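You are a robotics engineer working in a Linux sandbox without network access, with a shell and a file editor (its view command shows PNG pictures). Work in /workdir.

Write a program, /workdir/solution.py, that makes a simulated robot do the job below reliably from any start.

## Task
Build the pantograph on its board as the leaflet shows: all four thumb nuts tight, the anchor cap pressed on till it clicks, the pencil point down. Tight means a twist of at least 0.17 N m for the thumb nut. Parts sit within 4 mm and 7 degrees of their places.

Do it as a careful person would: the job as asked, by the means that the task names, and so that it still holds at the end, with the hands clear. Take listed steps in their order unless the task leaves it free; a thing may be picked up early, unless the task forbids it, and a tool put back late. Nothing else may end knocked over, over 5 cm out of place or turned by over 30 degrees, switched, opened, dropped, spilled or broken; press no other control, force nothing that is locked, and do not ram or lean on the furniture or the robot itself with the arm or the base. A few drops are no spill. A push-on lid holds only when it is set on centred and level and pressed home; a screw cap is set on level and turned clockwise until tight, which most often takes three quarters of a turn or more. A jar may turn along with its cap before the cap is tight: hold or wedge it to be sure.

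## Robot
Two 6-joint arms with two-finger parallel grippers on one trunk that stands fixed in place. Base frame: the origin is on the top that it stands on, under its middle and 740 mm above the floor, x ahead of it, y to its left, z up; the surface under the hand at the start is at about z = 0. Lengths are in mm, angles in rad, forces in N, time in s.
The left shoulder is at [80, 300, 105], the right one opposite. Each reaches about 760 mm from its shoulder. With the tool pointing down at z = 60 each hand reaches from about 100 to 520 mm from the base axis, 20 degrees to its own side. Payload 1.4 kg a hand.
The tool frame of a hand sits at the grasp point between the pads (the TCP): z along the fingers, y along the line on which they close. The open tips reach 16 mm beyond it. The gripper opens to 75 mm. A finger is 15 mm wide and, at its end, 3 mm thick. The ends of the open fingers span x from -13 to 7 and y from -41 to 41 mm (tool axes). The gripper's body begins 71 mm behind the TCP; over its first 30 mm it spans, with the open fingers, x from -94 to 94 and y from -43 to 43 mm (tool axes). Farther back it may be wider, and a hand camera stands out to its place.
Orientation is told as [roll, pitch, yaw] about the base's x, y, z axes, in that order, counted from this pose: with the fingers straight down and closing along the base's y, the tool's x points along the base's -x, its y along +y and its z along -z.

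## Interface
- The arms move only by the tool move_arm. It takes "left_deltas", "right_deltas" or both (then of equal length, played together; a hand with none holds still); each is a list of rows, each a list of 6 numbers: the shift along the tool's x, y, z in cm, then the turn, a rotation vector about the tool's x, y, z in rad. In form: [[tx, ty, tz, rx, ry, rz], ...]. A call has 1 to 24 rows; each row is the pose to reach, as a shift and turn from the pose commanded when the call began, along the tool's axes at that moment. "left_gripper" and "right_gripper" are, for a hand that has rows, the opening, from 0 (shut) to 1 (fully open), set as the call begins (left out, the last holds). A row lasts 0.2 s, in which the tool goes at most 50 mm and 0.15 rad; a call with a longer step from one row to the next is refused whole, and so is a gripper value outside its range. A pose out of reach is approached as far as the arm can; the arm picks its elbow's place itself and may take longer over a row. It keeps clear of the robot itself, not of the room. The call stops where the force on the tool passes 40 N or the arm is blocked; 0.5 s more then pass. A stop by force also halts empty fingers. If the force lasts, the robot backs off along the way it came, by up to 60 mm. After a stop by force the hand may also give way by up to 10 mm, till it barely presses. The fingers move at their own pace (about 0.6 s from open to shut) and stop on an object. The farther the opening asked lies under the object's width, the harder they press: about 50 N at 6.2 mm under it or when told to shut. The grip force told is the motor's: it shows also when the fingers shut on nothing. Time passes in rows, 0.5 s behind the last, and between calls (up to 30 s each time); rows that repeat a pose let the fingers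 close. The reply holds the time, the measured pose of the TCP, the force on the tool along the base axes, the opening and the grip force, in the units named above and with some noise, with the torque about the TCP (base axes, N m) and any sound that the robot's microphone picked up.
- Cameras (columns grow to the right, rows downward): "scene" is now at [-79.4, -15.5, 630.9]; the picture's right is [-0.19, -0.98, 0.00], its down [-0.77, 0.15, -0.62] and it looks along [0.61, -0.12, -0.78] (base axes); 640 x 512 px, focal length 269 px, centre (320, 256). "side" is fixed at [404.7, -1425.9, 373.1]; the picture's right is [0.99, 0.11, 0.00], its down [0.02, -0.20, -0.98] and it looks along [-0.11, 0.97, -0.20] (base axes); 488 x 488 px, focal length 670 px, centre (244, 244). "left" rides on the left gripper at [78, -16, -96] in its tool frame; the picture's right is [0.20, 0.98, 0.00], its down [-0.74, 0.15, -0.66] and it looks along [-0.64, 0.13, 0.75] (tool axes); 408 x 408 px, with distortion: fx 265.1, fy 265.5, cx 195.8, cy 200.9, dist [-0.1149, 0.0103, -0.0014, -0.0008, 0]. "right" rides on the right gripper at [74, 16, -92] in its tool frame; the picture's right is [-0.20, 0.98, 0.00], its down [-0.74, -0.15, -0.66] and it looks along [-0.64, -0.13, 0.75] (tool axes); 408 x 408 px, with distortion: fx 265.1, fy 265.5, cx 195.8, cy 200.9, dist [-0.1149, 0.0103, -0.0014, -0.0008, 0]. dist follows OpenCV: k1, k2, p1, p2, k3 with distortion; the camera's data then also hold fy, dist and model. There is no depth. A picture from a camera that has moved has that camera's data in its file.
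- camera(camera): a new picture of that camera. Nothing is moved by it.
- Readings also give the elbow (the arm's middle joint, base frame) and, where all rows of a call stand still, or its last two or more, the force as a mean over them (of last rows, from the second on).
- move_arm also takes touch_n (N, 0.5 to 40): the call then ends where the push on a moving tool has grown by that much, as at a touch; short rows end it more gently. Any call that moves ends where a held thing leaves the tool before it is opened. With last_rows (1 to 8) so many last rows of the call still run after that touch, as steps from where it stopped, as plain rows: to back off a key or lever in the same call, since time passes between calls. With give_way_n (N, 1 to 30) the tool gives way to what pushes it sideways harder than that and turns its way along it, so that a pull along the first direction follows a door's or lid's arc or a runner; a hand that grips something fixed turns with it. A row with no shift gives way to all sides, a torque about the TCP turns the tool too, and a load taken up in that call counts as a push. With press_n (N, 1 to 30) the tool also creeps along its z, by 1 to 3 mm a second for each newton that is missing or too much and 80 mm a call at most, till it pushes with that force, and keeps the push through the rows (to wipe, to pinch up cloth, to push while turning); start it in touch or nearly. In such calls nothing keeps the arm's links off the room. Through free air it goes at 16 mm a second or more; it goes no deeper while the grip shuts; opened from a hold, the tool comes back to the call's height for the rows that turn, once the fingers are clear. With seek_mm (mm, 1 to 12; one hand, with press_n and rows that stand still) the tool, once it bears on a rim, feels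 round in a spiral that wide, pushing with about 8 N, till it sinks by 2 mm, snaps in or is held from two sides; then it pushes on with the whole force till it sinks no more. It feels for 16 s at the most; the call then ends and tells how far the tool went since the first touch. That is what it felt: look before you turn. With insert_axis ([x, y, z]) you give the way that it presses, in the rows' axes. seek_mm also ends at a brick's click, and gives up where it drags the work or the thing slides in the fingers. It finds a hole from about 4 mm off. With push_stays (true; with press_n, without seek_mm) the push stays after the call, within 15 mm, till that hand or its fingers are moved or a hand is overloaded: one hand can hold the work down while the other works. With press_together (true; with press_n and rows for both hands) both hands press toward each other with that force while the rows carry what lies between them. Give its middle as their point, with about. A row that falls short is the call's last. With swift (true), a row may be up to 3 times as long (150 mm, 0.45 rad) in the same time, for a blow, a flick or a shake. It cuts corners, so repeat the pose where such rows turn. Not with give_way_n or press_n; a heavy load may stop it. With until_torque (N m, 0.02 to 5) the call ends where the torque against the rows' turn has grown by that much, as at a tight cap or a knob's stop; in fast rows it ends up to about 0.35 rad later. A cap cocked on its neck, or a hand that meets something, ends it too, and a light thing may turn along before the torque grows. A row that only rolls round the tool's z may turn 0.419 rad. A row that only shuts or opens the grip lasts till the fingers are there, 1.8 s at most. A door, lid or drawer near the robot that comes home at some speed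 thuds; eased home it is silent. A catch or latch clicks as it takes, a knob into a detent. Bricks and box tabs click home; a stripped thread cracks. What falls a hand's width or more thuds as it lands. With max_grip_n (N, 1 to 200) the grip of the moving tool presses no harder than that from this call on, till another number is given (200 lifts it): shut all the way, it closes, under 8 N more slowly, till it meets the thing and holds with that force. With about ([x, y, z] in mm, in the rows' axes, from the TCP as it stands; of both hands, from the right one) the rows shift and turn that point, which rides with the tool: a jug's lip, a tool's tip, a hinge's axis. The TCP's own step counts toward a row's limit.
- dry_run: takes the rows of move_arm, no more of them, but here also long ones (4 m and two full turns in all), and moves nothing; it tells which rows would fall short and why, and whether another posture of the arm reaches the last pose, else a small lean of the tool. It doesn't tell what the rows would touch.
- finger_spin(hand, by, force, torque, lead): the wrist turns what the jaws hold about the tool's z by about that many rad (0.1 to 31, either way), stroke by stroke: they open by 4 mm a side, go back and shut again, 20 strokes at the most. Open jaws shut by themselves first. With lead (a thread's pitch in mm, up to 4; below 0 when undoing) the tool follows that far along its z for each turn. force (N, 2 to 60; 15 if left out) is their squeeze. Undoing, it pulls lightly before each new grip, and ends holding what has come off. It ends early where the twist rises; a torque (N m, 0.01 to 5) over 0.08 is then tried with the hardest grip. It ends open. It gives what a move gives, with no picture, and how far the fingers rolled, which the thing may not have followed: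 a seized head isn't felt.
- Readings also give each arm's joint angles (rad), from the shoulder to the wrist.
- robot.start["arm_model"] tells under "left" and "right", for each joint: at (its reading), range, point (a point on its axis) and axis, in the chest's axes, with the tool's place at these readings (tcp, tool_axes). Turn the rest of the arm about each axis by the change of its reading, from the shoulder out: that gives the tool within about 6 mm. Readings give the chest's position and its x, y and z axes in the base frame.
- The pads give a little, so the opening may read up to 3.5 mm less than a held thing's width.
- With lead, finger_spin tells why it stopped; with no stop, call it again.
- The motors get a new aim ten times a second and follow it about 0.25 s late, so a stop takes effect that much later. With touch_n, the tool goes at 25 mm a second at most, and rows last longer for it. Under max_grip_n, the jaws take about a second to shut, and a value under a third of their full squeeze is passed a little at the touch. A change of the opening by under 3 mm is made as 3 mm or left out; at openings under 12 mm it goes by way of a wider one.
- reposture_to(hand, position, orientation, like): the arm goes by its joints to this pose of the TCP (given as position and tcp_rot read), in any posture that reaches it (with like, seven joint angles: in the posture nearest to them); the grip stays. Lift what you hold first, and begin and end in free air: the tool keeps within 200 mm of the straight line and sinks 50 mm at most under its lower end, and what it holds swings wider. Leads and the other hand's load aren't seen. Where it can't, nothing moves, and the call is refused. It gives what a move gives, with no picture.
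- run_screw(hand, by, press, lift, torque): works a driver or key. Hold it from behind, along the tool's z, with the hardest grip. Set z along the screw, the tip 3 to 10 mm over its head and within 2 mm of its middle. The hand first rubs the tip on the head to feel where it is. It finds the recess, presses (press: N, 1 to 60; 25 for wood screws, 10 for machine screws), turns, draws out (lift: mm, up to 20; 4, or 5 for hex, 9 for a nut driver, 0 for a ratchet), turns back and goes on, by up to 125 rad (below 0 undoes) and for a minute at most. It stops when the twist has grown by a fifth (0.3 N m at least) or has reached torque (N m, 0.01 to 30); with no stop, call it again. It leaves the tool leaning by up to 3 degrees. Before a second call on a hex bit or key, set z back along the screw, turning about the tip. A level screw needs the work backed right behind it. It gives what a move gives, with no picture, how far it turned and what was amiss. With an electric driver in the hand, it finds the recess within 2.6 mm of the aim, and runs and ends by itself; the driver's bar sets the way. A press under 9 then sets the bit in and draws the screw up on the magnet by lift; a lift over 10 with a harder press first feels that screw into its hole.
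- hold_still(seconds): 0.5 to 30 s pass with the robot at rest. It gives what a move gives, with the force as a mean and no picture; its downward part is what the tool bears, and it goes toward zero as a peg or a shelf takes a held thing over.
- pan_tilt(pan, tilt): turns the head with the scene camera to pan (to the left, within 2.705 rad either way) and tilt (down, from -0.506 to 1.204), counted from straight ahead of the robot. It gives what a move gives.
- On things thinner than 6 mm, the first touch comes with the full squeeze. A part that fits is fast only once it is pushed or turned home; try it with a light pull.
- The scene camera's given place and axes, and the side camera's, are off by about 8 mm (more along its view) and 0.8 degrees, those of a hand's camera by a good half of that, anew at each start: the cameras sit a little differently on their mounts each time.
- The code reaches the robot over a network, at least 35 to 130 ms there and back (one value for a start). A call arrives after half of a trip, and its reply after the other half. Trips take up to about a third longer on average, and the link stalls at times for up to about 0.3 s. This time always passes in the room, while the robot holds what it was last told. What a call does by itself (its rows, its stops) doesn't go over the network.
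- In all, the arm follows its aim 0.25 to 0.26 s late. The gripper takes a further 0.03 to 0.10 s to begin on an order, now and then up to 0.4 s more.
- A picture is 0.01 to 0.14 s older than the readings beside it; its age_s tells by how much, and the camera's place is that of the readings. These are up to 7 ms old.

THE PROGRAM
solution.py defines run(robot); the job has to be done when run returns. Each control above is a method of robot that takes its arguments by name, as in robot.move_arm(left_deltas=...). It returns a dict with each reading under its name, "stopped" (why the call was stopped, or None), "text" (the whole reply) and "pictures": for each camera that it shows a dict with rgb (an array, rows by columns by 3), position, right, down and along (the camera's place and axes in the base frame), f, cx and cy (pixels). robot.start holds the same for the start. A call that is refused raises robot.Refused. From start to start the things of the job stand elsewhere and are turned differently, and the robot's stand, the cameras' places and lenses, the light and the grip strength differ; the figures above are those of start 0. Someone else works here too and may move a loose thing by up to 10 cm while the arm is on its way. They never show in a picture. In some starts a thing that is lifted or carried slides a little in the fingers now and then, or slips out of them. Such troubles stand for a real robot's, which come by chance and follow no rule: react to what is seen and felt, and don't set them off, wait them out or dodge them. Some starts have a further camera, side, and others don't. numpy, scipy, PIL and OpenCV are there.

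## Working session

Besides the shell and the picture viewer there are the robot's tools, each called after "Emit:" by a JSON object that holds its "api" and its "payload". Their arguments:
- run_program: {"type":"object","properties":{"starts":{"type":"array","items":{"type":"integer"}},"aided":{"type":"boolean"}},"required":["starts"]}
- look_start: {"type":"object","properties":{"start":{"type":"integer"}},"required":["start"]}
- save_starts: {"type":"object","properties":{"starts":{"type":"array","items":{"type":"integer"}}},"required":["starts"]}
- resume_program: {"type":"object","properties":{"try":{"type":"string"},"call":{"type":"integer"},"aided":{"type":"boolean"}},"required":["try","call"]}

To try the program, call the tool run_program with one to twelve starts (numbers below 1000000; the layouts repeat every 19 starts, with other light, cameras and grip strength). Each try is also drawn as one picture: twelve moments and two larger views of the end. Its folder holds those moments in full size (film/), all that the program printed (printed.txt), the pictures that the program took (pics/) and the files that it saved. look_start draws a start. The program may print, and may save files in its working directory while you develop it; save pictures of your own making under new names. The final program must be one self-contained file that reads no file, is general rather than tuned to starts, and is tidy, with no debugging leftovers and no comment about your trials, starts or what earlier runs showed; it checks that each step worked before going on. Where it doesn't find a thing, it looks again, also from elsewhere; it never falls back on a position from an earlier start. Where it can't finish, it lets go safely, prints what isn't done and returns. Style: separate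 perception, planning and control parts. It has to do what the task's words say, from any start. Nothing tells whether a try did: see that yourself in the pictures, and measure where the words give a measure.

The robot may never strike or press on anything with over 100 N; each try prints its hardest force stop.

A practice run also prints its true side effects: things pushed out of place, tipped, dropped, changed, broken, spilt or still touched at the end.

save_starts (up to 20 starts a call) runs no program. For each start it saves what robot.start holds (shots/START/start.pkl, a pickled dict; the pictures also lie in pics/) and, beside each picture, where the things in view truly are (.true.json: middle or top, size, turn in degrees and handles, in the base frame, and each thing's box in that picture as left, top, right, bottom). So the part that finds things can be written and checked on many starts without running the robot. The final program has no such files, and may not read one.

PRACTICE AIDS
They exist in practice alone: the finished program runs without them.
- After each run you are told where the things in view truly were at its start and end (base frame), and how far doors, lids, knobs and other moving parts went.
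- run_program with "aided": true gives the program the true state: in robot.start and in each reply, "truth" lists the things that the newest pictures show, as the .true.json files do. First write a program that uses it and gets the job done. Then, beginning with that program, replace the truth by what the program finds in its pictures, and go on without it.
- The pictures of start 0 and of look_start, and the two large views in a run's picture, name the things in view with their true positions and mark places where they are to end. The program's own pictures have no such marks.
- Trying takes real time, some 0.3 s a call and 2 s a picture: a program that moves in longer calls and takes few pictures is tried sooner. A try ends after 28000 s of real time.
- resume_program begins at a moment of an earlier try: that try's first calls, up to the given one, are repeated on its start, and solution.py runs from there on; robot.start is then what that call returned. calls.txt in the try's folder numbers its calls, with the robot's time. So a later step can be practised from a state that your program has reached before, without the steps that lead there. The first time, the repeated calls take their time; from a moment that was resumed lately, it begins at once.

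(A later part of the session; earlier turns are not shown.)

```bash
cd /workdir; cat src/i_skills.py
```

```text
# ======================================================================================================
# Control: getting about, and finding a part with the hands' cameras
# ======================================================================================================

PARKED = np.array([1.65, 0.25, -0.1, -0.15, 0, 0])
OVER_ALL = 130.0
SEARCH_PLACES = [np.array([x, y, 10.0]) for y in (0, -170, 170, -340, 340, -510, 510) for x in (200, 370)]


def travel(hand, goal, width=None, lowest=0.0):
    """Takes the hand to a pose in free air."""
    up, across, down = route(hand, goal, hand.width if width is None else width, lowest)
    hand.parked = False
    if np.abs(up[-1] - hand.joints).max() > 0.02:
        hand.follow(hand.pace(up, STEADY * 1.5))
    legs = [hand.pace(across, FAST)]
    if np.abs(down[-1] - down[0]).max() > 0.02:
        legs.append(hand.pace(down, STEADY * 1.5, down[0]))
    hand.follow(np.vstack(legs), width)


def park(hand):
    """Raises the hand and swings it out to its own side."""
    if not hand.parked:
        travel(hand, forward(hand.name, PARKED * [SIDE[hand.name], 1, 1, 1, 1, 1])[0], lowest=OVER_ALL)
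        hand.parked = True


def go(hand, goal, width=None):
    """Travels, with the other hand out of the way."""
    park(hand.other)
    travel(hand, goal, width)


def overview(bench):
    """Surveys the table with both arms out of the picture, and from other sides if anything is missing."""
    for hand in bench.hands:
        park(hand)
    bench.astray = False
    for pan in (0.0, -0.4, 0.4):
        bench.survey(pan)
        if all(body.known for body in bench.boards + bench.parts):
            return
    if not all(board.known for board in bench.boards):
        raise Setback('the boards are not found')


def view_twice(bench, place, distance, hands=None):
    """Takes a hand to two viewpoints of a place, and yields it at each."""
    hand, poses = viewpoints(bench, place, distance, hands or bench.hands)
    for pose in poses:
        go(hand, pose, OPEN_WIDTH)
        yield hand


def inspect(bench, part, place, leads=2):
    """Looks at a place from two sides and finds out how the part lies there; False if it is not there. If it is sighted
    farther off, or only from the second side, that lead is followed."""
    bench.forget(part)
    guesses = None
    for second, hand in enumerate(view_twice(bench, place, 95 if part.kind.is_bar else 70)):
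        bench.look(hand)
        if guesses is None:
            sighting = bench.sight(part, place)
            if sighting is None:
                continue
            if second or apart(place_of(sighting), place) > (45 if leads else 70):
                return leads > 0 and inspect(bench, part, place_of(sighting), leads - 1)
            guesses = bench.guesses(part, sighting)
        guesses = bench.weed(guesses, 12)
        log_guesses(bench, guesses)  # DEV
    if guesses and guesses[0].score > 0.55 and not guesses[0].ends.all():
        end = carry(bench.pose(guesses[0].near) @ guesses[0].pose, end_patches(part)[np.abs(guesses[0].ends).argmin(), 0])
        for hand in view_twice(bench, end, 95):
            bench.look(hand)
            guesses = bench.weed(guesses, 12)
            log_guesses(bench, guesses)  # DEV
            if not guesses or guesses[0].ends.all():
                break
    if not guesses or guesses[0].score < 0.55:
        bench.forget(part)
        return False
    bench.adopt(guesses[0])
    say('ADOPTED', part.name, truth_of(bench, part))  # DEV
    bench.find_parts(part)
    return True


def locate(bench, part):
    """Makes sure of how the part lies. Where it is not, looks for it from the head, and then all over the table."""
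    last = bench.middle(part) if part.known else bench.home(part)
    if part.known and inspect(bench, part, last):
        return
    overview(bench)
    places = sorted(SEARCH_PLACES, key=lambda place: min(apart(place, last) + 50, apart(place, bench.home(part))))
    for place in ([bench.middle(part)] if part.known else []) + places:
        try:
            if inspect(bench, part, place):
                return
        except Setback:
            bench.forget(part)
    raise Setback(f'the {part.name} is not found')


# ======================================================================================================
# Control: taking parts and setting them down
# ======================================================================================================

LOOSE = np.array([1.0, 1.0, 1.2, 0.02, 0.02, 0.03])
ROUGH = np.array([2.5, 2.5, 3.0, 0.04, 0.04, 0.06])


def close_on(hand, kind):
    hand.set_width(0)
    hand.set_width(0)
    say('gripped', hand.width, hand.squeeze)  # DEV
    if not holds(hand, kind):
        hand.set_width(kind.width + PLAY_TO_GRIP)
        raise Setback('the grip has missed')


def holds(hand, kind):
    return max(kind.width - 4.5, 1.5) < hand.width < kind.width + 2


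def take(bench, part, transfer, wary):
    """Grips a part and lifts it. Unless wary, the hand goes on even if its camera cannot make the part out."""
    hand, grip, kind = transfer.hand, transfer.grip, part.kind
    bench.world.restate(part, inverse(bench.pose(part)) @ transfer.source)
    go(hand, bench.pose(part) @ grip @ shift(0, 0, -50), kind.width + PLAY_TO_GRIP)
    bench.look(hand)
    expected = bench.middle(part)
    fit = bench.measure(part, sliding(bench.pose(part), 4, 0.05))
    for back, speed, tolerance in ((22, STEADY, ROUGH), (0, SLOW, LOOSE)):
        say('drift %.1f' % apart(bench.middle(part), expected))  # DEV
        if apart(bench.middle(part), expected) > 8 or (wary and not fit.good and not bench.shows(part)):
            raise Setback(f'the {part.name} is no longer where it was')
        hand.glide(bench.pose(part) @ grip @ shift(0, 0, -back), speed)
        fit = bench.look(hand, part, sliding(bench.pose(part), 2, 0.03))
        hand.trim(bench.pose(part) @ grip @ shift(0, 0, -back), Z * 10, tolerance)
    bench.look(hand, part)
    say('before grip', truth_of(bench, part))  # DEV
    close_on(hand, kind)
    hand.clicked = hand.other.clicked = False
    bench.gripped(hand, part, grip)
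    hand.glide(shift(0, 0, lift_for(part)) @ hand.tool, SLOW)
    check_grip(bench, hand)


def check_grip(bench, hand):
    """Measures how the part sits in the jaws, where it may have slid."""
    part = hand.held
    if not holds(hand, part.kind):
        raise Setback(f'the {part.name} has slipped out')
    axes = adjoint(inverse(part.pose) @ shift(0, 0, 10))
    bench.world.doubt(part, axes @ spread(0.4, 0.1, 0.4, 0.003, 0.01, 0.003) @ axes.T)
    bench.world.doubt(part, spread(0, 0, 0, 0, 0, 0.05 * part.kind.is_pivot))
    before = part.pose  # DEV
    bench.look(hand, part, axes @ spread(3, 0.2, 3, 0.01, 0.12, 0.01) @ axes.T)
    say('grip check', twist_of(inverse(before) @ part.pose) * [1, 1, 1, 1e3, 1e3, 1e3], truth_of(bench, part))  # DEV


def let_go(bench, hand, back=30):
    part = hand.held
    hand.relax()
    hand.set_width(part.kind.width + PLAY_TO_GRIP)
    bench.world.hand_over(part, None)
    hand.held = None
    hand.glide(hand.tool @ shift(0, 0, -back), STEADY)


def set_down(bench, hand, target):
    """Lays the held part on the table."""
    part = hand.held
    travel(hand, shift(0, 0, 25) @ target @ inverse(part.pose))
    check_grip(bench, hand)
    goal = shift(0, 0, 4) @ target @ inverse(part.pose)
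    hand.glide(goal)
    hand.trim(goal, Z * 10, ROUGH)
    hand.sink(carry(bench.pose(part), part.kind.skin)[:, 2].min() + 1, place_of(part.pose))
    say('set down', truth_of(bench, part))  # DEV
    let_go(bench, hand)


def push_clear(bench, part, noise):
    """Shoves a part to a freer place."""
    hand, width, start, way = plan_push(bench, part, noise)
    pose, near = bench.pose(part), bench.board_near(bench.middle(part))
    legs = np.linspace(0, 1, int(np.linalg.norm(way) / 35) + 2)
    tools = [start @ shift(0, 0, -26)] + [shift(*step) @ start for step in np.outer(legs, way)]
    goals = [inverse(bench.pose(near)) @ tool for tool in tools]
    go(hand, start @ shift(0, 0, -50), width)
    bench.forget(part)
    for goal in goals:
        bench.look(hand)
        hand.glide(bench.pose(near) @ goal)
        hand.trim(bench.pose(near) @ goal, Z * 10, ROUGH * 0.7, tries=3)
    hand.glide(shift(*(Z * 35 - 8 * unit(way))) @ hand.tool, STEADY)
    bench.lay(part, shift(*way) @ pose, sliding(pose, 10, 0.3))


# ======================================================================================================
# Control: fitting parts in
# ======================================================================================================

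HOVER = 7.0
# Where a part does not go in, it is tried a little to each side, or turned if it is a pivot.
ASIDE = [shift(x, y) for x, y in ((0, 0), (0, 0), (0.8, 0), (-0.8, 0), (0, 0.8), (0, -0.8))]
ASKEW = [turn(Z * angle * DEG) for angle in (0, 0, 12, -12, 24, -24)]


def facing(part, pose, target):
    """The target, turned about its axis to the one of the part's equal poses that is nearest to this pose."""
    relative = inverse(target) @ pose
    yaw = np.arctan2(relative[1, 0] - relative[0, 1], relative[0, 0] + relative[1, 1])
    return target @ turn(Z * (yaw - wrap(yaw, 2 * np.pi / part.kind.turns) if part.kind.turns else yaw))


def offset_from(bench, part, seat):
    """The twist from the seat to the part."""
    return twist_of(inverse(facing(part, bench.pose(part), seat.pose(bench))) @ bench.pose(part))


def tool_for(bench, part, seat, height):
    """The tool's pose with which the held part is at a height over its seat."""
    return shift(0, 0, height) @ facing(part, bench.pose(part), seat.pose(bench)) @ inverse(part.pose)


def offset_seen(bench, hand, seat):
    """The held part's offset after a look. Only a bar is long enough to be measured well so near to its seat."""
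    bench.look(hand, hand.held if hand.held.kind.is_bar else None)
    say('offset', offset_from(bench, hand.held, seat) * [1, 1, 1, 1e3, 1e3, 1e3], truth_of(bench, hand.held))  # DEV
    return offset_from(bench, hand.held, seat)


def caught(bench, part):
    """Whether the part is a nut that has come down on a stud, or the cap after its click. If it were lifted, it would
    take the work along."""
    if part.name == 'anchor cap':
        return any(hand.clicked for hand in bench.hands)
    tips = [carry(bench.pose(pivot), Z * PIVOT_HEIGHT) for pivot in bench.seated if pivot.kind.is_pivot]
    place = place_of(bench.pose(part))
    return part.name == 'thumb nut' and any(apart(place, tip) < 3.5 and place[2] < tip[2] for tip in tips)


def sits_in(bench, part, seat):
    offset = offset_from(bench, part, seat)
    return np.linalg.norm(offset[:2]) < 3 and offset[2] < seat.rest + 2.5 and np.linalg.norm(offset[3:]) < 0.25


def line_up(bench, hand, seat):
    """Jogs the held part till a sink of a few millimetres will take it into its seat's mouth; gives that gap."""
    part = hand.held
    for attempt in range(12):
        height = offset_seen(bench, hand, seat)[2]
        if height < seat.entry + 0.5 and not caught(bench, part):
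            hand.glide(shift(0, 0, seat.entry + HOVER - height) @ hand.tool)
        for jog in range(3):
            if caught(bench, part):
                return 0.0
            goal, point = tool_for(bench, part, seat, seat.entry), place_of(part.pose)
            gap = offset_from(bench, part, seat)[2] - seat.entry
            error, rates = hand.error_at(goal, point, hand.sunk(gap, point))
            error[2] = np.clip(gap, HOVER - 2.5, HOVER + 1.5) - gap
            say('line up', error * [1, 1, 1, 1e3, 1e3, 1e3])  # DEV
            if not hand.correct(error, rates, seat.tolerance * (1 + 0.05 * attempt)):
                if not jog:
                    return gap
                break
            if np.all(np.abs(error) < 3 * seat.tolerance):
                break
    raise Setback(f'the {part.name} could not be lined up')


def lower_in(bench, hand, seat, gap):
    """Lowers the lined-up part as far as it goes without force; tells whether that is as far as it should."""
    part, point = hand.held, place_of(hand.held.pose)
    if seat.entry > 12:
        hand.sink(gap + 5, point)
        offset_seen(bench, hand, seat)
        for height in np.linspace(seat.entry - 5, 2, int(seat.entry / 12) + 1)[1:]:
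            hand.glide(tool_for(bench, part, seat, height), 12)
            if offset_seen(bench, hand, seat)[2] > height + 5:
                return False
    for push in (1.5, 3.5):
        hand.sink(offset_from(bench, part, seat)[2] - max(seat.rest - 2, 0), point, push)
        say('sunk', push)  # DEV
        if offset_seen(bench, hand, seat)[2] < seat.rest + 2.5:
            break
    return sits_in(bench, part, seat) or caught(bench, part)


def insert(bench, hand, seat, target):
    """Brings the held part into its seat, still held."""
    part = hand.held
    height = max(seat.entry + 22, 42 * part.kind.is_pivot)
    if caught(bench, part):
        return
    travel(hand, shift(0, 0, height) @ target @ inverse(part.pose))
    try:
        for seat.trial in ASKEW if part.kind.is_pivot else ASIDE:
            check_grip(bench, hand)
            hand.glide(tool_for(bench, part, seat, seat.entry + HOVER))
            if lower_in(bench, hand, seat, line_up(bench, hand, seat)):
                return
            tell('NOT IN', part.name)  # DEV
            bench.unsettle(bench.board, 1, 0.005)
            hand.glide(shift(0, 0, height - offset_from(bench, part, seat)[2]) @ hand.tool)
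    finally:
        seat.trial = np.eye(4)
    raise Setback(f'the {part.name} does not go in')


def build_in(bench, part, seat):
    """From now on the part counts as one with the board. A nut is still up on its thread."""
    pose = shift(0, 0, seat.rest * (part.name == 'thumb nut')) @ facing(part, bench.pose(part), seat.pose(bench))
    bench.world.put(part, bench.board, inverse(bench.pose(bench.board)) @ pose, seat.play)
    bench.seated.append(part)
    seat.part = part


def leave_seated(bench, hand, seat):
    """Lets go of the part, and looks whether it sits where it belongs."""
    part = hand.held
    let_go(bench, hand)
    build_in(bench, part, seat)
    bench.unsettle(bench.board, 1, 0.005)
    if not bench.look(hand, part).good:
        confirm(bench, seat)
    say('SEATED', part.name, offset_from(bench, part, seat) * [1, 1, 1, 1e3, 1e3, 1e3], truth_of(bench, part))  # DEV


def confirm(bench, seat):
    """Looks at a seat from other sides; a part that is not seen in it counts as loose again."""
    part = seat.part
    if not any(bench.look(hand, part).good for hand in view_twice(bench, bench.middle(part), 70)):
        bench.seated.remove(part)
        seat.part = None
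        raise Setback(f'the {part.name} is not in its place')


# ======================================================================================================
# Control: screwing the nuts down
# ======================================================================================================

# In N m. The first two count beyond the joints' friction; the proofs, one for each try, are readings with it.
SNUG_TORQUE, TIGHT_TORQUE = 0.1, 0.22
PROOF_TORQUES = (0.34, 0.33, 0.31)
REGRIP = np.array([0.6, 0.6, 1.0, 0.015, 0.015, 0.1])
TURNING_WIDTH = 2 * NUT_RADIUS + 18


def twist(hand, centre, angle, step, torque):
    """Turns what the hand grips clockwise round an upright axis; True if that has ended at the torque."""
    path = hand.screw(centre, angle, step)
    if len(path) < 2:
        raise Setback('the hand cannot turn the nut')
    aims = hand.leading(path + np.eye(6)[1] * 0.006)
    before = hand.tool  # DEV
    stopped = hand.send(aims + aims[-1:], until_torque=torque)
    say('twist %.0f of %.0f' % (-twist_of(hand.tool @ inverse(before))[5] / DEG % 360, angle / DEG), step, stopped, 'T', hand.reply[hand.name + '_torque'], 'F', hand.reply[hand.name + '_contact_force'], hand.width)  # DEV
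    return stopped


def withstands(hand, centre, torque):
    """Leans on a tightened nut degree by degree; True once it holds the torque, False if the fingers slip first."""
    path, readings = hand.screw(centre, 20 * DEG, 1 * DEG), []
    for aim in hand.leading(path)[2:-1] if len(path) > 4 else []:
        hand.send([aim] * 3)
        readings.append(hand.reply[hand.name + '_torque'][2])
        say('proof', hand.reply[hand.name + '_torque'], 'lag %.0f turned %.1f' % ((hand.aim - hand.joints)[5] * 1e3, (path[0] - hand.joints)[5] / DEG))  # DEV
        if readings[-1] > torque or readings[-1] < max(readings) - 0.09:
            break
    return max(readings, default=0) > torque


def swing_back(hand, centre, start):
    """Takes the open hand back round the nut to the start of a stroke, raised so that it keeps off the bars."""
    angle, raised = twist_of(start @ inverse(hand.tool) @ turn(-Z * 1.5))[5] + 1.5, shift(0, 0, 7) @ start
    arc = [hand.nearest(about(centre, turn(Z * (turned - angle))) @ raised) for turned in np.r_[0, eased(angle, 0.3)]]
    hand.follow(np.vstack([hand.pace(arc[:1], STEADY)[:-1], arc[1:-1], hand.pace([arc[-1], hand.nearest(start)], SLOW, arc[-2])]))


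def tighten(bench, seat):
    """Screws a nut down stroke by stroke. Once it is snug, a slow stroke brings it to the torque."""
    nut, stops = seat.part, 0
    hand, start, angle = plan_stroke(bench, nut, shift(*place_of(bench.pose(nut))))
    grip = shift(*-place_of(bench.pose(nut))) @ start

    def stance(back=0):
        return shift(*place_of(bench.pose(nut))) @ grip @ shift(0, 0, -back)

    say('STROKE', hand.name, angle / DEG, hand.model.joints_to_read(start))  # DEV
    go(hand, stance(22), TURNING_WIDTH)
    bench.look(hand, nut)
    hand.trim(stance(22), Z * 10, ROUGH)
    hand.glide(stance())
    for _ in range(int(9 * 2 * np.pi / angle) + 4):
        seen = bench.look(hand, nut).good
        hand.trim(stance(), Z * 10, REGRIP)
        close_on(hand, nut.kind)
        stopped = twist(hand, bench.middle(nut), angle, *((0.035, TIGHT_TORQUE) if stops else (0.14, SNUG_TORQUE)))
        tight = stops and stopped and withstands(hand, bench.middle(nut), min(PROOF_TORQUES[:stops]))
        stops = stops + 1 if stopped else 0
        hand.relax(TURNING_WIDTH, rows=2)
        bench.world.doubt(nut, spread(0.4, 0.4, 0.7, 0.005, 0.005, 0))
        bench.unsettle(bench.board, 0.7, 0.005)
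        seen |= bench.look(hand, nut).good
        say('nut', offset_from(bench, nut, seat) * [1, 1, 1, 1e3, 1e3, 1e3], truth_of(bench, nut))  # DEV
        if tight or not seen:
            hand.glide(hand.tool @ shift(0, 0, -30), STEADY)
            if not tight:
                confirm(bench, seat)
            break
        swing_back(hand, bench.middle(nut), stance())
    if not tight or offset_from(bench, nut, seat)[2] > 3:
        raise Setback('a thumb nut is not tight')
```

```bash
cd /workdir/dev; cat o.py z2.py; python3 o.py 408 041_79 31 33 37 40 44 48 50 63 && echo ok
```

```text
# o.py RUN call call ... [RUN call ...] : overlays side by side
import cv2,numpy as np,sys,glob
ims=[];size=int(sys.argv[1]) if sys.argv[1].isdigit() and '_' not in sys.argv[1] else 600
for a in sys.argv[1+sys.argv[1].isdigit():]:
    if '_' in a: run=a if 'start' in a else a.replace('_','_start');continue
    im=cv2.imread(f'/workdir/runs/{run}/o{int(a):04d}.jpg');im=cv2.resize(im,(size,size),interpolation=cv2.INTER_AREA);cv2.putText(im,run+' '+a,(3,15),0,.5,(0,0,255),1);ims.append(im)
c=min(len(ims),1800//size)
while len(ims)%c: ims.append(ims[0]*0)
cv2.imwrite('/workdir/tmp/s.png',np.vstack([np.hstack(ims[k:k+c]) for k in range(0,len(ims),c)]))
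# z2.py RUN call[:name] ... zoomed crop of the held (or named nearest) part at its estimated pose
exec(open('lib.py').read())
ims=[]
for a in sys.argv[1:]:
    if '_' in a and ':' not in a: run=a.replace('_','_start');L=looks(run);continue
    c,*name=a.split(':');l=L[int(c)];W,v=rebuild(l)
    k=l['held'] if not name else min([k for k,b in enumerate(W.bodies) if b.name.startswith(name[0]) and b.known],key=lambda k:np.linalg.norm(place_of(W.pose(W.bodies[k]))-place_of(l['tool'])))
    b=W.bodies[k];pose=v.pose_of(b);px=v.project(carry(pose,np.vstack([s.vertices for s in b.solids])));mid=((px.min(0)+px.max(0))/2).round().astype(int);h=int(max(np.ptp(px,axis=0).max()/2+14,30));sc=360//(2*h)+1
    im=draw(v,[(b,pose)],sc,False,.55);im=cv2.copyMakeBorder(im,*[h*sc]*4,0)[mid[1]*sc:(mid[1]+2*h)*sc,mid[0]*sc:(mid[0]+2*h)*sc][::-1,::-1]
    ims.append(label(cv2.resize(im,(360,360),interpolation=cv2.INTER_AREA),a))
grid(ims,min(5,len(ims)))
ok
```

```bash
cd /workdir/dev; ./lg 041_79 299 900 'line up|offset|guesses|drift' 200 | head -120
```

```text
 299.9 c153 look 153 l: pivot_board 65 q0.65 d0.7/2; !pivot_board 213 q0.39 d0.7/1; !pivot_board 223 q0.48 d1.0/16; black_pivot 23 q0.73 d0.2/2
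 299.9 c154 look 154 l: pivot_board 64 q0.64 d0.0/0; !pivot_board 212 q0.38 d0.1/0; !pivot_board 219 q0.45 d1.4/16; black_pivot 24 q0.71 d0.1/2
 299.9 c154 before grip true-est [-0.8 -0.6] low 13.0/12.3 tilt 0/0
 302.8 c156 gripped 4.7 60.2
 302.8 c156 in hand [ 0.5 0.55 1.21 1.28 -0.95 2.14]
 304.8 c158 look 158 l: pivot_board 66 q0.62 d0.3/0; !pivot_board 218 q0.33 d0.6/0; !pivot_board 213 q0.44 d1.5/17; !board 9 q0.73 d0.6/1; black_pivot 31 q0.91 d0.7/57
 304.8 c158 grip check [ 0.53 0.3 0.17 3.61 -3.02 -54.77] true-est [0.4 0.5] low 36.0/34.8 tilt 0/1
 312.4 c161 look 161 l: board 43 q0.98 d0.5/2; !black_pivot 19 q0.43 d0.9/10; black_pivot 30 q0.97 d0.1/13
 312.4 c161 grip check [ 0.06 0.03 0.03 0.43 -2.94 -11. ] true-est [-0.2 -0.8] low 50.0/50.4 tilt 1/0
 314.8 c163 look 163 l: board 36 q0.97 d0.1/1; !black_pivot 22 q0.48 d0.9/19
 317.3 c166 look 166 l: board 35 q0.97 d0.1/0; !black_pivot 19 q0.42 d0.8/10
 318.6 c168 look 168 l: board 35 q0.97 d0.2/1; !black_pivot 19 q0.35 d0.7/6
 320.9 c169 sunk 1.5
 320.9 c170 look 170 l: board 33 q0.97 d0.5/2; !black_pivot 19 q0.46 d1.2/9
 324.9 c174 look 174 l: board 39 q0.97 d0.1/0; !black_pivot 21 q0.45 d1.4/16; black_pivot 23 q0.86 d0.4/4
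 324.9 c174 SEATED black pivot [-0.11 -0.02 -0.01 -0.49 -1.85 -2.47] true-est [ 0. -0.8] low 11.0/11.1 tilt 0/0
 324.9 c174 CHECKPOINT 174 cpu 45
 324.9 c174 DONE pivot in the top pocket 0
 324.9 c174 CHECKPOINT 174 cpu 45
 336.9 c178 look 178 r: pivot_board 38 q0.92 d0.7/2
 350.8 c182 look 182 r: pivot_board 35 q0.91 d0.8/1
 350.8 c182 ADOPTED black pivot true-est [-0.6 0.8] low 0.0/-0.0 tilt 0/0
 350.8 c182 found short bar 0.00 False
 350.8 c182 found anchor cap 0.00 False
 350.8 c182 PLAN black pivot cost 1.8 take 0.4 direct 1.8 right final grip [ 0. 0. 36.] lean -0 q [ 0.19 0.57 -0.12 -0.41 0.03 -0.24] [ 0.96 0.8 -0.55 -0.21 0.04 -1.91]
 362.6 c186 look 186 r: !black_pivot 35 q0.46 d1.1/249; pivot_board 37 q0.95 d0.7/4
 364.8 c188 look 188 r: black_pivot 31 q0.94 d0.1/2; pivot_board 31 q0.94 d0.6/2; black_pivot 30 q0.96 d0.1/2
 366.9 c190 look 190 r: pivot_board 25 q0.92 d0.4/1; black_pivot 15 q0.88 d0.1/1
 366.9 c191 look 191 r: pivot_board 25 q0.92 d0.0/0; black_pivot 15 q0.88 d0.0/2
 366.9 c191 before grip true-est [-0.3 1. ] low 0.0/-0.0 tilt 0/0
 369.2 c193 gripped 4.7 60.1
 369.2 c193 in hand [ 0.2 -0.6 0.64 1.41 0.84 3.14]
 371.2 c195 look 195 r: pivot_board 30 q0.94 d0.4/1; black_pivot 32 q0.88 d0.6/15
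 371.2 c195 grip check [ 0.25 -0.23 0.28 -3.66 -3.59 -11.11] true-est [-0.8 0.1] low 16.0/16.0 tilt 1/1
 377.6 c198 look 198 r: board 113 q0.99 d1.6/2; pivot_board 44 q0.85 d0.7/1; black_pivot 23 q0.82 d0.4/5; black_pivot 30 q0.84 d0.2/26
 377.6 c198 grip check [ 0.05 -0.03 0.02 1.68 -1.36 -25.04] true-est [ 0.2 -0.4] low 55.0/55.1 tilt 1/1
 380.0 c200 look 200 r: board 95 q0.99 d1.0/2; pivot_board 40 q0.84 d0.2/1; black_pivot 22 q0.90 d0.0/10
 382.4 c203 look 203 r: board 98 q0.99 d0.4/1; pivot_board 41 q0.84 d0.1/0; black_pivot 21 q0.87 d0.0/2
 383.8 c205 look 205 r: board 98 q0.99 d0.6/1; pivot_board 40 q0.84 d0.1/0; black_pivot 21 q0.91 d0.1/2
 386.1 c206 sunk 1.5
 386.1 c207 look 207 r: board 91 q0.99 d0.9/2; pivot_board 40 q0.82 d0.1/0; black_pivot 19 q0.91 d0.1/1
 387.6 c208 sunk 3.5
 387.6 c209 look 209 r: board 88 q0.99 d0.8/2; pivot_board 40 q0.82 d0.1/0; black_pivot 19 q0.87 d0.1/1
 387.6 c209 NOT IN black pivot
 390.6 c211 look 211 r: board 115 q0.99 d0.9/2; pivot_board 43 q0.86 d0.2/0; black_pivot 23 q0.81 d0.1/1; black_pivot 30 q0.86 d0.2/46
 390.6 c211 grip check [ 0.01 -0.08 0.01 0.92 -2. -43.89] true-est [-0.6 0.4] low 45.0/44.7 tilt 1/1
 392.5 c213 look 213 r: board 83 q0.99 d0.3/1; pivot_board 42 q0.82 d0.2/1; black_pivot 22 q0.86 d0.2/1
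 393.9 c215 look 215 r: board 84 q0.99 d0.5/1; pivot_board 42 q0.88 d0.2/0; black_pivot 22 q0.82 d0.1/0
 396.4 c216 sunk 1.5
 396.4 c217 look 217 r: board 75 q0.99 d1.0/2; pivot_board 42 q0.86 d0.2/0; black_pivot 18 q0.91 d0.1/3
 397.9 c218 sunk 3.5
 397.9 c219 look 219 r: board 67 q0.99 d0.7/2; pivot_board 42 q0.85 d0.2/0; black_pivot 13 q0.87 d0.1/2
 402.1 c223 look 223 r: board 104 q0.99 d0.5/0; pivot_board 48 q0.87 d0.5/1; black_pivot 23 q0.89 d0.1/1; black_pivot 26 q0.96 d0.2/37
 402.1 c223 SEATED black pivot [-0.01 -0.19 -0. 0.45 -6.16 32.65] true-est [-0.3 -0.2] low 11.0/11.0 tilt 0/0
 402.1 c223 CHECKPOINT 223 cpu 55
 402.1 c223 DONE pivot in the right pocket 0
 402.1 c223 CHECKPOINT 223 cpu 55
 408.6 c226 look 226 r: pivot_board 46 q0.94 d0.8/2
 416.9 c229 look 229 r: pivot_board 61 q0.92 d0.6/1
 416.9 c229 ADOPTED tracer pivot true-est [-0.2 0.4] low 13.0/13.0 tilt 0/0
 416.9 c229 found short bar 0.00 False
 416.9 c229 found anchor cap 0.89 (([ 253.59, -277.09, 0. ]), (0.0))
 416.9 c229 PLAN tracer pivot cost 3.8 take 0.9 direct 3.8 right final grip [ 1.76 1.76 37. ] lean 9 q [ 0.47 0.21 0.38 -0.39 -0.1 0.74] [ 1.08 0.9 -0.69 -0.23 0.24 -1.77]
 421.0 c231 look 231 r: tracer_pivot 31 q0.85 d0.2/4; pivot_board 78 q0.96 d1.1/3
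 423.1 c233 look 233 r: tracer_pivot 26 q0.81 d0.1/20; pivot_board 49 q0.97 d0.5/2; tracer_pivot 26 q0.66 d0.1/3; tracer_pivot 26 q0.66 d0.1/3; tracer_pivot 26 q0.64 d0.1/5
 425.4 c235 look 235 r: pivot_board 29 q0.76 d0.5/1; tracer_pivot 19 q0.56 d0.2/1; tracer_pivot 19 q0.56 d0.2/1; !tracer_pivot 19 q0.54 d0.3/1
 426.8 c237 look 237 r: pivot_board 29 q0.89 d0.7/1; tracer_pivot 21 q0.63 d0.3/3
 426.8 c237 before grip true-est [-0.2 0.7] low 13.0/13.0 tilt 0/0
 429.2 c239 gripped 4.7 59.8
 429.2 c239 in hand [-0.09 0.01 0.25 -3.68 -8.9 -0.67]
 431.2 c241 look 241 r: pivot_board 53 q0.96 d0.4/1; tracer_pivot 24 q0.89 d0.7/52
 431.2 c241 grip check [ 0.54 -0.09 0.15 -3.93 -13.54 -49.54] true-est [-0.3 1. ] low 32.0/31.8 tilt 0/1
 438.5 c244 look 244 r: board 132 q0.99 d1.0/1; !black_pivot 25 q0.45 d0.6/9; tracer_pivot 25 q0.96 d0.3/29
 438.5 c244 grip check [-0.02 0.1 0.08 8.22 -1.32 24.79] true-est [-0.1 -0.1] low 54.0/54.7 tilt 2/2
 440.8 c246 look 246 r: board 117 q0.98 d0.2/1; !black_pivot 27 q0.41 d0.7/13; black_pivot 22 q0.89 d0.1/1
 443.2 c249 look 249 r: board 117 q0.99 d0.6/2; !black_pivot 27 q0.33 d0.6/15; black_pivot 22 q0.87 d0.1/0
 444.5 c251 look 251 r: board 118 q0.99 d0.4/1; !black_pivot 27 q0.33 d0.7/14; black_pivot 22 q0.89 d0.0/0
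 445.9 c253 look 253 r: board 117 q0.99 d0.3/1; !black_pivot 27 q0.29 d0.7/13; black_pivot 22 q0.89 d0.1/0
 448.4 c254 sunk 1.5
 448.4 c255 look 255 r: board 107 q0.99 d0.4/1; !black_pivot 22 q0.36 d0.9/19; black_pivot 20 q0.91 d0.1/0
 452.6 c259 look 259 r: board 120 q0.99 d1.3/3; !black_pivot 26 q0.36 d0.8/11; black_pivot 22 q0.87 d0.1/0; black_pivot 12 q0.82 d0.1/3; tracer_pivot 19 q0.76 d0.4/21
 452.6 c259 SEATED tracer pivot [-0.01 -0.33 -0. 0.96 -6.06 15.6 ] true-est [0.4 0.2] low 11.0/11.0 tilt 0/0
 452.6 c259 CHECKPOINT 259 cpu 60
 452.6 c259 DONE pivot in the tracer pocket 0
 452.6 c259 CHECKPOINT 259 cpu 60
 470.8 c265 look 265 l: bar_board 55 q0.77 d3.2/9
 474.3 c267 look 267 l: bar_board 52 q0.62 d2.0/5; !bar_board 99 q0.48 d1.6/6; !bar_board 99 q0.48 d1.8/5
 480.3 c269 look 269 l: !bar_board 38 q0.49 d0.1/1; bar_board 70 q0.61 d0.5/2; bar_board 71 q0.62 d0.8/6
 483.5 c271 look 271 l: bar_board 51 q0.81 d2.6/3
 489.2 c273 look 273 l: bar_board 57 q0.67 d0.4/0; !bar_board 164 q0.46 d1.3/1; !bar_board 164 q0.44 d1.4/2
 495.8 c277 found pencil 0.30 (([ 366.21, -182.08, 4.01]), (0.0013692557054808797))
 495.8 c277 found plain long bar 0.87 (([366.24, 545.35, 26. ]), (0.0))
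 495.8 c277 found short bar 0.56 (([200.13, 528. , 26. ]), (0.0))
 495.8 c277 look 277 s: board 137 q0.97 d0.3/0; bar_board 88 q0.69 d0.5/1; pivot_board 102 q0.84 d0.0/0
 502.3 c279 look 279 l: bar_board 60 q0.66 d0.2/1; !bar_board 132 q0.44 d2.0/4; !bar_board 132 q0.45 d2.3/9
 508.5 c281 look 281 l: !bar_board 54 q0.27 d0.8/1; !bar_board 232 q0.27 d1.4/4; !bar_board 233 q0.28 d1.6/7
 513.2 c283 look 283 l: bar_board 59 q0.62 d0.7/3; !bar_board 138 q0.50 d1.1/3; !bar_board 133 q0.53 d1.2/11
 518.8 c285 look 285 l: bar_board 54 q0.80 d1.7/4; board 10 q0.91 d1.2/1
 522.8 c287 look 287 l: !bar_board 64 q0.42 d0.7/2; !bar_board 133 q0.29 d1.4/5; !bar_board 134 q0.34 d2.6/9
 527.1 c289 look 289 l: bar_board 45 q0.74 d0.7/2
 535.0 c292 look 292 l: bar_board 54 q0.71 d0.6/2
 539.9 c294 look 294 l: board 27 q0.96 d0.6/1; !bar_board 18 q0.24 d1.1/2; !bar_board 67 q0.33 d2.4/3; !bar_board 66 q0.49 d2.0/54; !black_pivot 14 q0.51 d1.6/34
 549.5 c296 look 296 l: !bar_board 16 q0.42 d2.2/3; !bar_board 64 q0.37 d0.9/1; bar_board 51 q0.61 d7.4/57; board 51 q0.95 d0.7/2
 554.0 c298 MOVED bar board [ 4.59 -0.03 -0.08 -0.65 -0.07 2.08]
 554.0 c298 look 298 l: bar_board 16 q0.59 d0.2/1; bar_board 16 q0.59 d0.2/1; bar_board 16 q0.94 d4.6/2; bar_board 16 q0.94 d0.0/0; board 33 q0.97 d0.5/2
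 560.2 c300 look 300 l: board 44 q0.98 d0.6/1; bar_board 21 q0.78 d1.3/3
 565.2 c302 look 302 l: board 132 q0.88 d0.9/3; tracer_pivot 18 q0.81 d0.1/6
 574.8 c305 look 305 l: board 128 q0.87 d0.8/2; black_pivot 11 q0.92 d0.4/1; tracer_pivot 17 q0.84 d0.3/6
 580.6 c307 look 307 l: board 44 q0.98 d0.1/1; black_pivot 24 q0.94 d0.4/1; black_pivot 26 q0.93 d0.1/5
 587.0 c309 look 309 l: board 97 q0.99 d0.9/3; black_pivot 28 q0.88 d0.3/1; black_pivot 22 q0.62 d0.2/5
 594.2 c311 look 311 l: board 82 q0.99 d1.0/3; pivot_board 23 q0.71 d0.9/2
 600.1 c313 look 313 l: board 73 q0.91 d0.6/2; pivot_board 39 q0.82 d0.3/1
 604.6 c315 look 315 l: board 40 q0.93 d0.7/2; pivot_board 68 q0.57 d0.9/2; !pivot_board 181 q0.45 d0.3/1; !pivot_board 178 q0.50 d1.5/13
 611.0 c317 look 317 l: pivot_board 23 q0.96 d0.3/1; board 47 q0.86 d0.6/2; black_pivot 17 q0.88 d0.6/2
 626.2 c322 look 322 r: pivot_board 74 q0.96 d0.7/2
 635.7 c325 look 325 r: pivot_board 54 q0.92 d1.0/2
 642.4 c328 look 328 r: pivot_board 73 q0.99 d0.5/2
 649.0 c330 look 330 r: pivot_board 58 q0.98 d0.3/1
 656.4 c333 look 333 r: pivot_board 23 q0.88 d1.2/3
 666.3 c335 look 335 r: pivot_board 16 q0.74 d0.3/1
```

View /workdir/tmp/s.png

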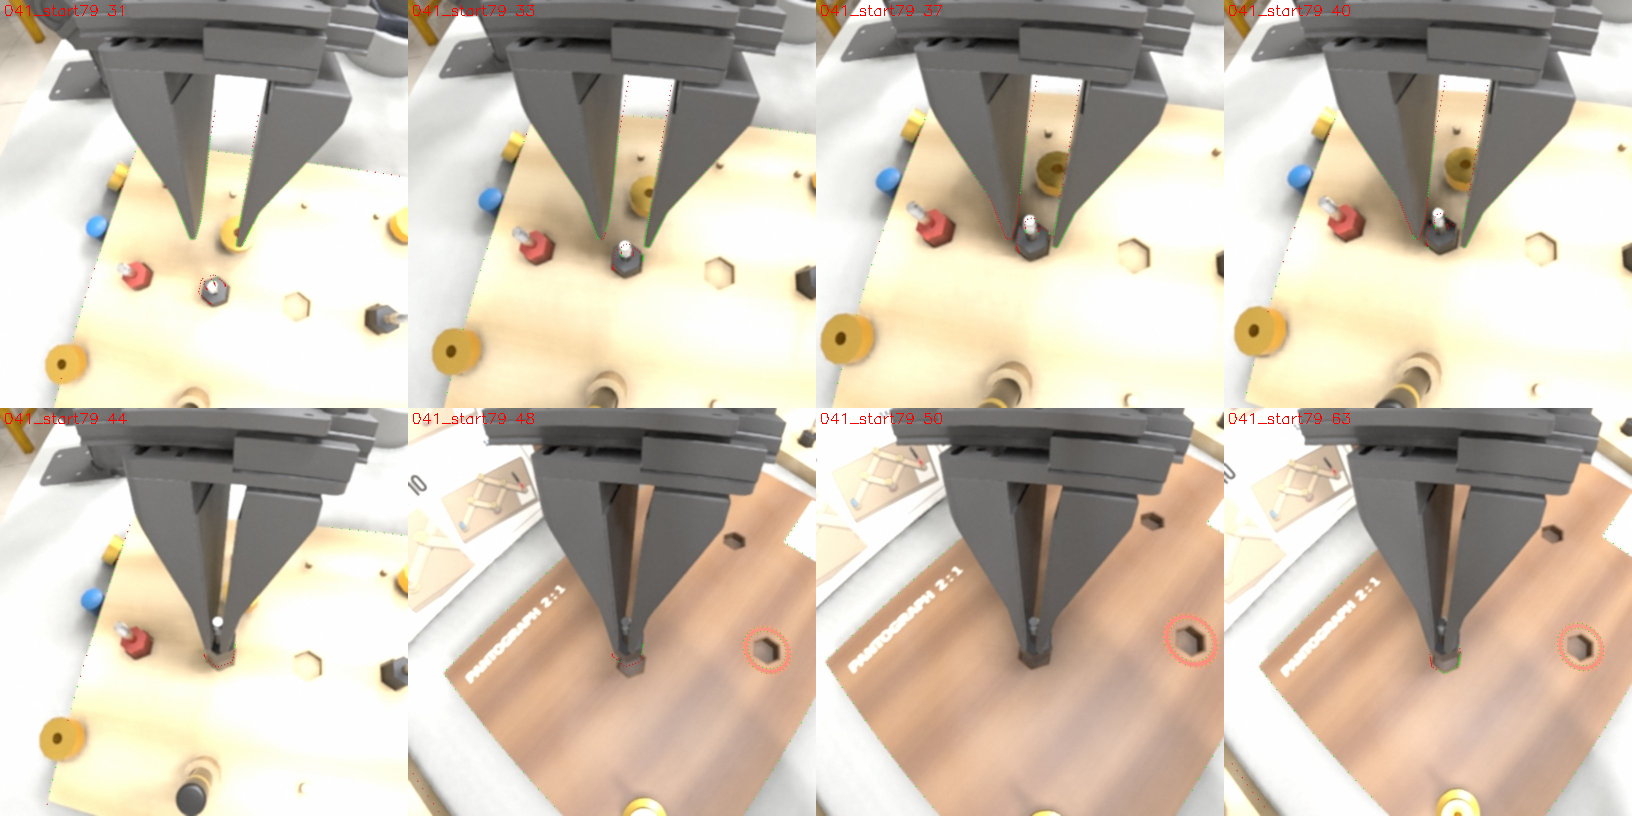

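```bash
cd /workdir/dev; python3 o.py 408 041_79 265 267 269 271 279 281 283 277 && echo ok; cat lib.py; ls ../runs/041_start79 | head -30
```

```text
ok
import glob,pickle,sys,time
for f in sorted(glob.glob('/workdir/src/[a-y]_*.py')): exec(compile(open(f).read(),f,'exec'))
np.set_printoptions(precision=2,suppress=True,linewidth=200)
def cam_pose(c):
    T=shift(*c['position']);R=np.array([c['right'],c['down'],c['along']]).T;u,_,vt=np.linalg.svd(R);T[:3,:3]=u@vt;return T
def draw(view,items,scale=2,rot=True,gamma=.8):
    im=(255*(((view.image-10)/255).clip(0,1))**gamma).astype(np.uint8)[...,::-1]
    im=cv2.resize(im,None,fx=scale,fy=scale,interpolation=cv2.INTER_CUBIC)
    for body,pose in items:
        o=Outline(view,body,pose)
        if len(o.points)<1: continue
        seen,found,off,n=o.measure(pose,2);px=o.trace(pose)[0]
        for p,s,f,d in zip(px,seen,found,off):
            if s: cv2.circle(im,tuple((((p+.5)*scale-.5)*8).round().astype(int).tolist()),8,(0,255,0) if f and abs(d)<.9 else (0,0,255),-1,shift=3)
    return im[::-1,::-1].copy() if rot and im.shape[0]==im.shape[1] else im
def grid(ims,cols,out='/workdir/tmp/s.png'):
    H=max(i.shape[0] for i in ims);W=max(i.shape[1] for i in ims);rows=(len(ims)+cols-1)//cols
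    S=np.zeros((rows*H,cols*W,3),np.uint8)
    for k,i in enumerate(ims): S[k//cols*H:k//cols*H+i.shape[0],k%cols*W:k%cols*W+i.shape[1]]=i
    cv2.imwrite(out,S)
def label(im,t): cv2.putText(im,t,(3,13),0,.45,(0,0,255),1);return im
class ShapeStats:
    """per-solid shift and stretch (mm at the solid's rim) that the pictures ask for; the pose per picture is free within cov"""
    def __init__(s): s.d={}
    def add(s,view,body,pose,cov,reach=3,key=None,skip_resting=True):
        o=Outline(view,body,pose)
        if len(o.points)<6: return
        seen,found,off,n=o.measure(pose,reach);M=np.einsum('ni,nij->nj',n,o.motion(pose));ns=len(body.solids)
        A=np.zeros((len(off),ns*6))
        for i,so in enumerate(o.dev[0]):
            k=body.solids.index(so);half=np.maximum(np.ptp(so.vertices,axis=0)/2,1e-3)
            A[i,6*k:6*k+3]=M[i,:3];A[i,6*k+3:6*k+6]=M[i,:3]*(o.points[i]-so.middle)/half
            if so.flat: A[i,6*k+2]=A[i,6*k+5]=0
        ok=found&~(o.dev[1]&skip_resting)
        s.d.setdefault(key or body.name,(body,[]))[1].append((A[ok],M[ok],off[ok],cov))
    def report(s):
        for name,(body,L) in s.d.items():
            x=np.zeros(L[0][0].shape[1]);ps=[np.zeros(6) for _ in L]
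            for sc in(2,1,.7,.5,.5):
                H=np.eye(len(x))*4;g=np.zeros(len(x));rs=[];st=[]
                for (A,M,off,cov),p in zip(L,ps):
                    r=off-A@x-M@p;w=1/(1+(r/sc)**2)/.5**2;rs.append(r)
                    Hi=np.linalg.inv(M.T@(M*w[:,None])+np.linalg.inv(cov+np.eye(6)*1e-10));Bm=A.T@(M*w[:,None])
                    H+=A.T@(A*w[:,None])-Bm@Hi@Bm.T;g+=A.T@(w*off)-Bm@Hi@(M.T@(w*off));st.append((Hi,w))
                x=np.linalg.solve(H,g);ps=[Hi@(M.T@(w*(off-A@x))) for (A,M,off,cov),(Hi,w) in zip(L,st)]
            AA=np.vstack([l[0] for l in L]);r=np.concatenate(rs);print(name,len(L),'pictures')
            for k,so in enumerate(body.solids):
                m=np.abs(AA[:,6*k:6*k+3]).sum(1)>0
                if m.sum()>10: print('  ',k,MATERIALS[so.material],so.middle.round(1),'n',m.sum(),'shift',x[6*k:6*k+3],'grow',x[6*k+3:6*k+6],'mad %.2f'%np.median(np.abs(r[m])))
exec(compile(open('/workdir/dev/hooks.py').read(),'hooks','exec'))
import json
def load_state(path): return _load(path)
def _load(path):
    u=_U(open(path,'rb'));u.robot=None;return u.load()[0]
def load_pic(run,call,cam):
    f=glob.glob(f'/workdir/runs/{run}/pics/*{call:03d}_{cam}.png')[0];p=json.load(open(f[:-4]+'.json'));p['rgb']=cv2.imread(f)[...,::-1].copy();return p
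_PICS={}
def looks(run): return {l['call']:dict(l,run=run) for l in pickle.load(open(f'/workdir/runs/{run}/looks.pkl','rb'))}
def picture_of(l):
    if l['run'] not in _PICS:
        _PICS[l['run']]={}
        for f in sorted(glob.glob(f"/workdir/runs/{l['run']}/pics/*.json")):
            j=json.load(open(f))
            if 'position' in j: _PICS[l['run']][tuple(j['position']),j.get('age_s'),tuple(j['along'])]=f[:-5]+'.png'
    i=l['info'];return dict(i,rgb=cv2.imread(_PICS[l['run']][tuple(np.array(i['position']).tolist()),i.get('age_s'),tuple(np.array(i['along']).tolist())])[...,::-1].copy())
def solids_for(name,k,state):
    if name=='finger': state['f']=-state.get('f',-1);return finger_solids(state['f'])
    if name in KINDS: return KINDS[name].solids
    f={'palm':palm_solids,'pantograph board':board_solids,'bar board':rack_solids,'pivot board':tray_solids,'stand':stand_solids,'leaflet':leaflet_solids}.get(name)
    return f() if f else []
_SOL={}
def rebuild(l):
    W=World();st={}
    for k,(n,p,par) in enumerate(l['bodies']):
        if (n,k) not in _SOL: _SOL[n,k]=solids_for(n,k,st)
        W.add(n,_SOL[n,k],None,p)
    for b,(n,p,par) in zip(W.bodies,l['bodies']):
        if par is not None and p is not None: b.parent=W.bodies[par];b.pose=inverse(l['bodies'][par][1])@p
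    return W,View(W,W.bodies[l['cam']],picture_of(l))
calls.txt
film
film.png
log.txt
looks.pkl
moves.pkl
o0008.jpg
o0011.jpg
o0013.jpg
o0016.jpg
o0018.jpg
o0020.jpg
o0022.jpg
o0031.jpg
o0033.jpg
o0037.jpg
o0040.jpg
o0044.jpg
o0048.jpg
o0050.jpg
o0053.jpg
o0055.jpg
o0057.jpg
o0059.jpg
o0061.jpg
o0063.jpg
o0066.jpg
o0069.jpg
o0071.jpg
o0073.jpg
```

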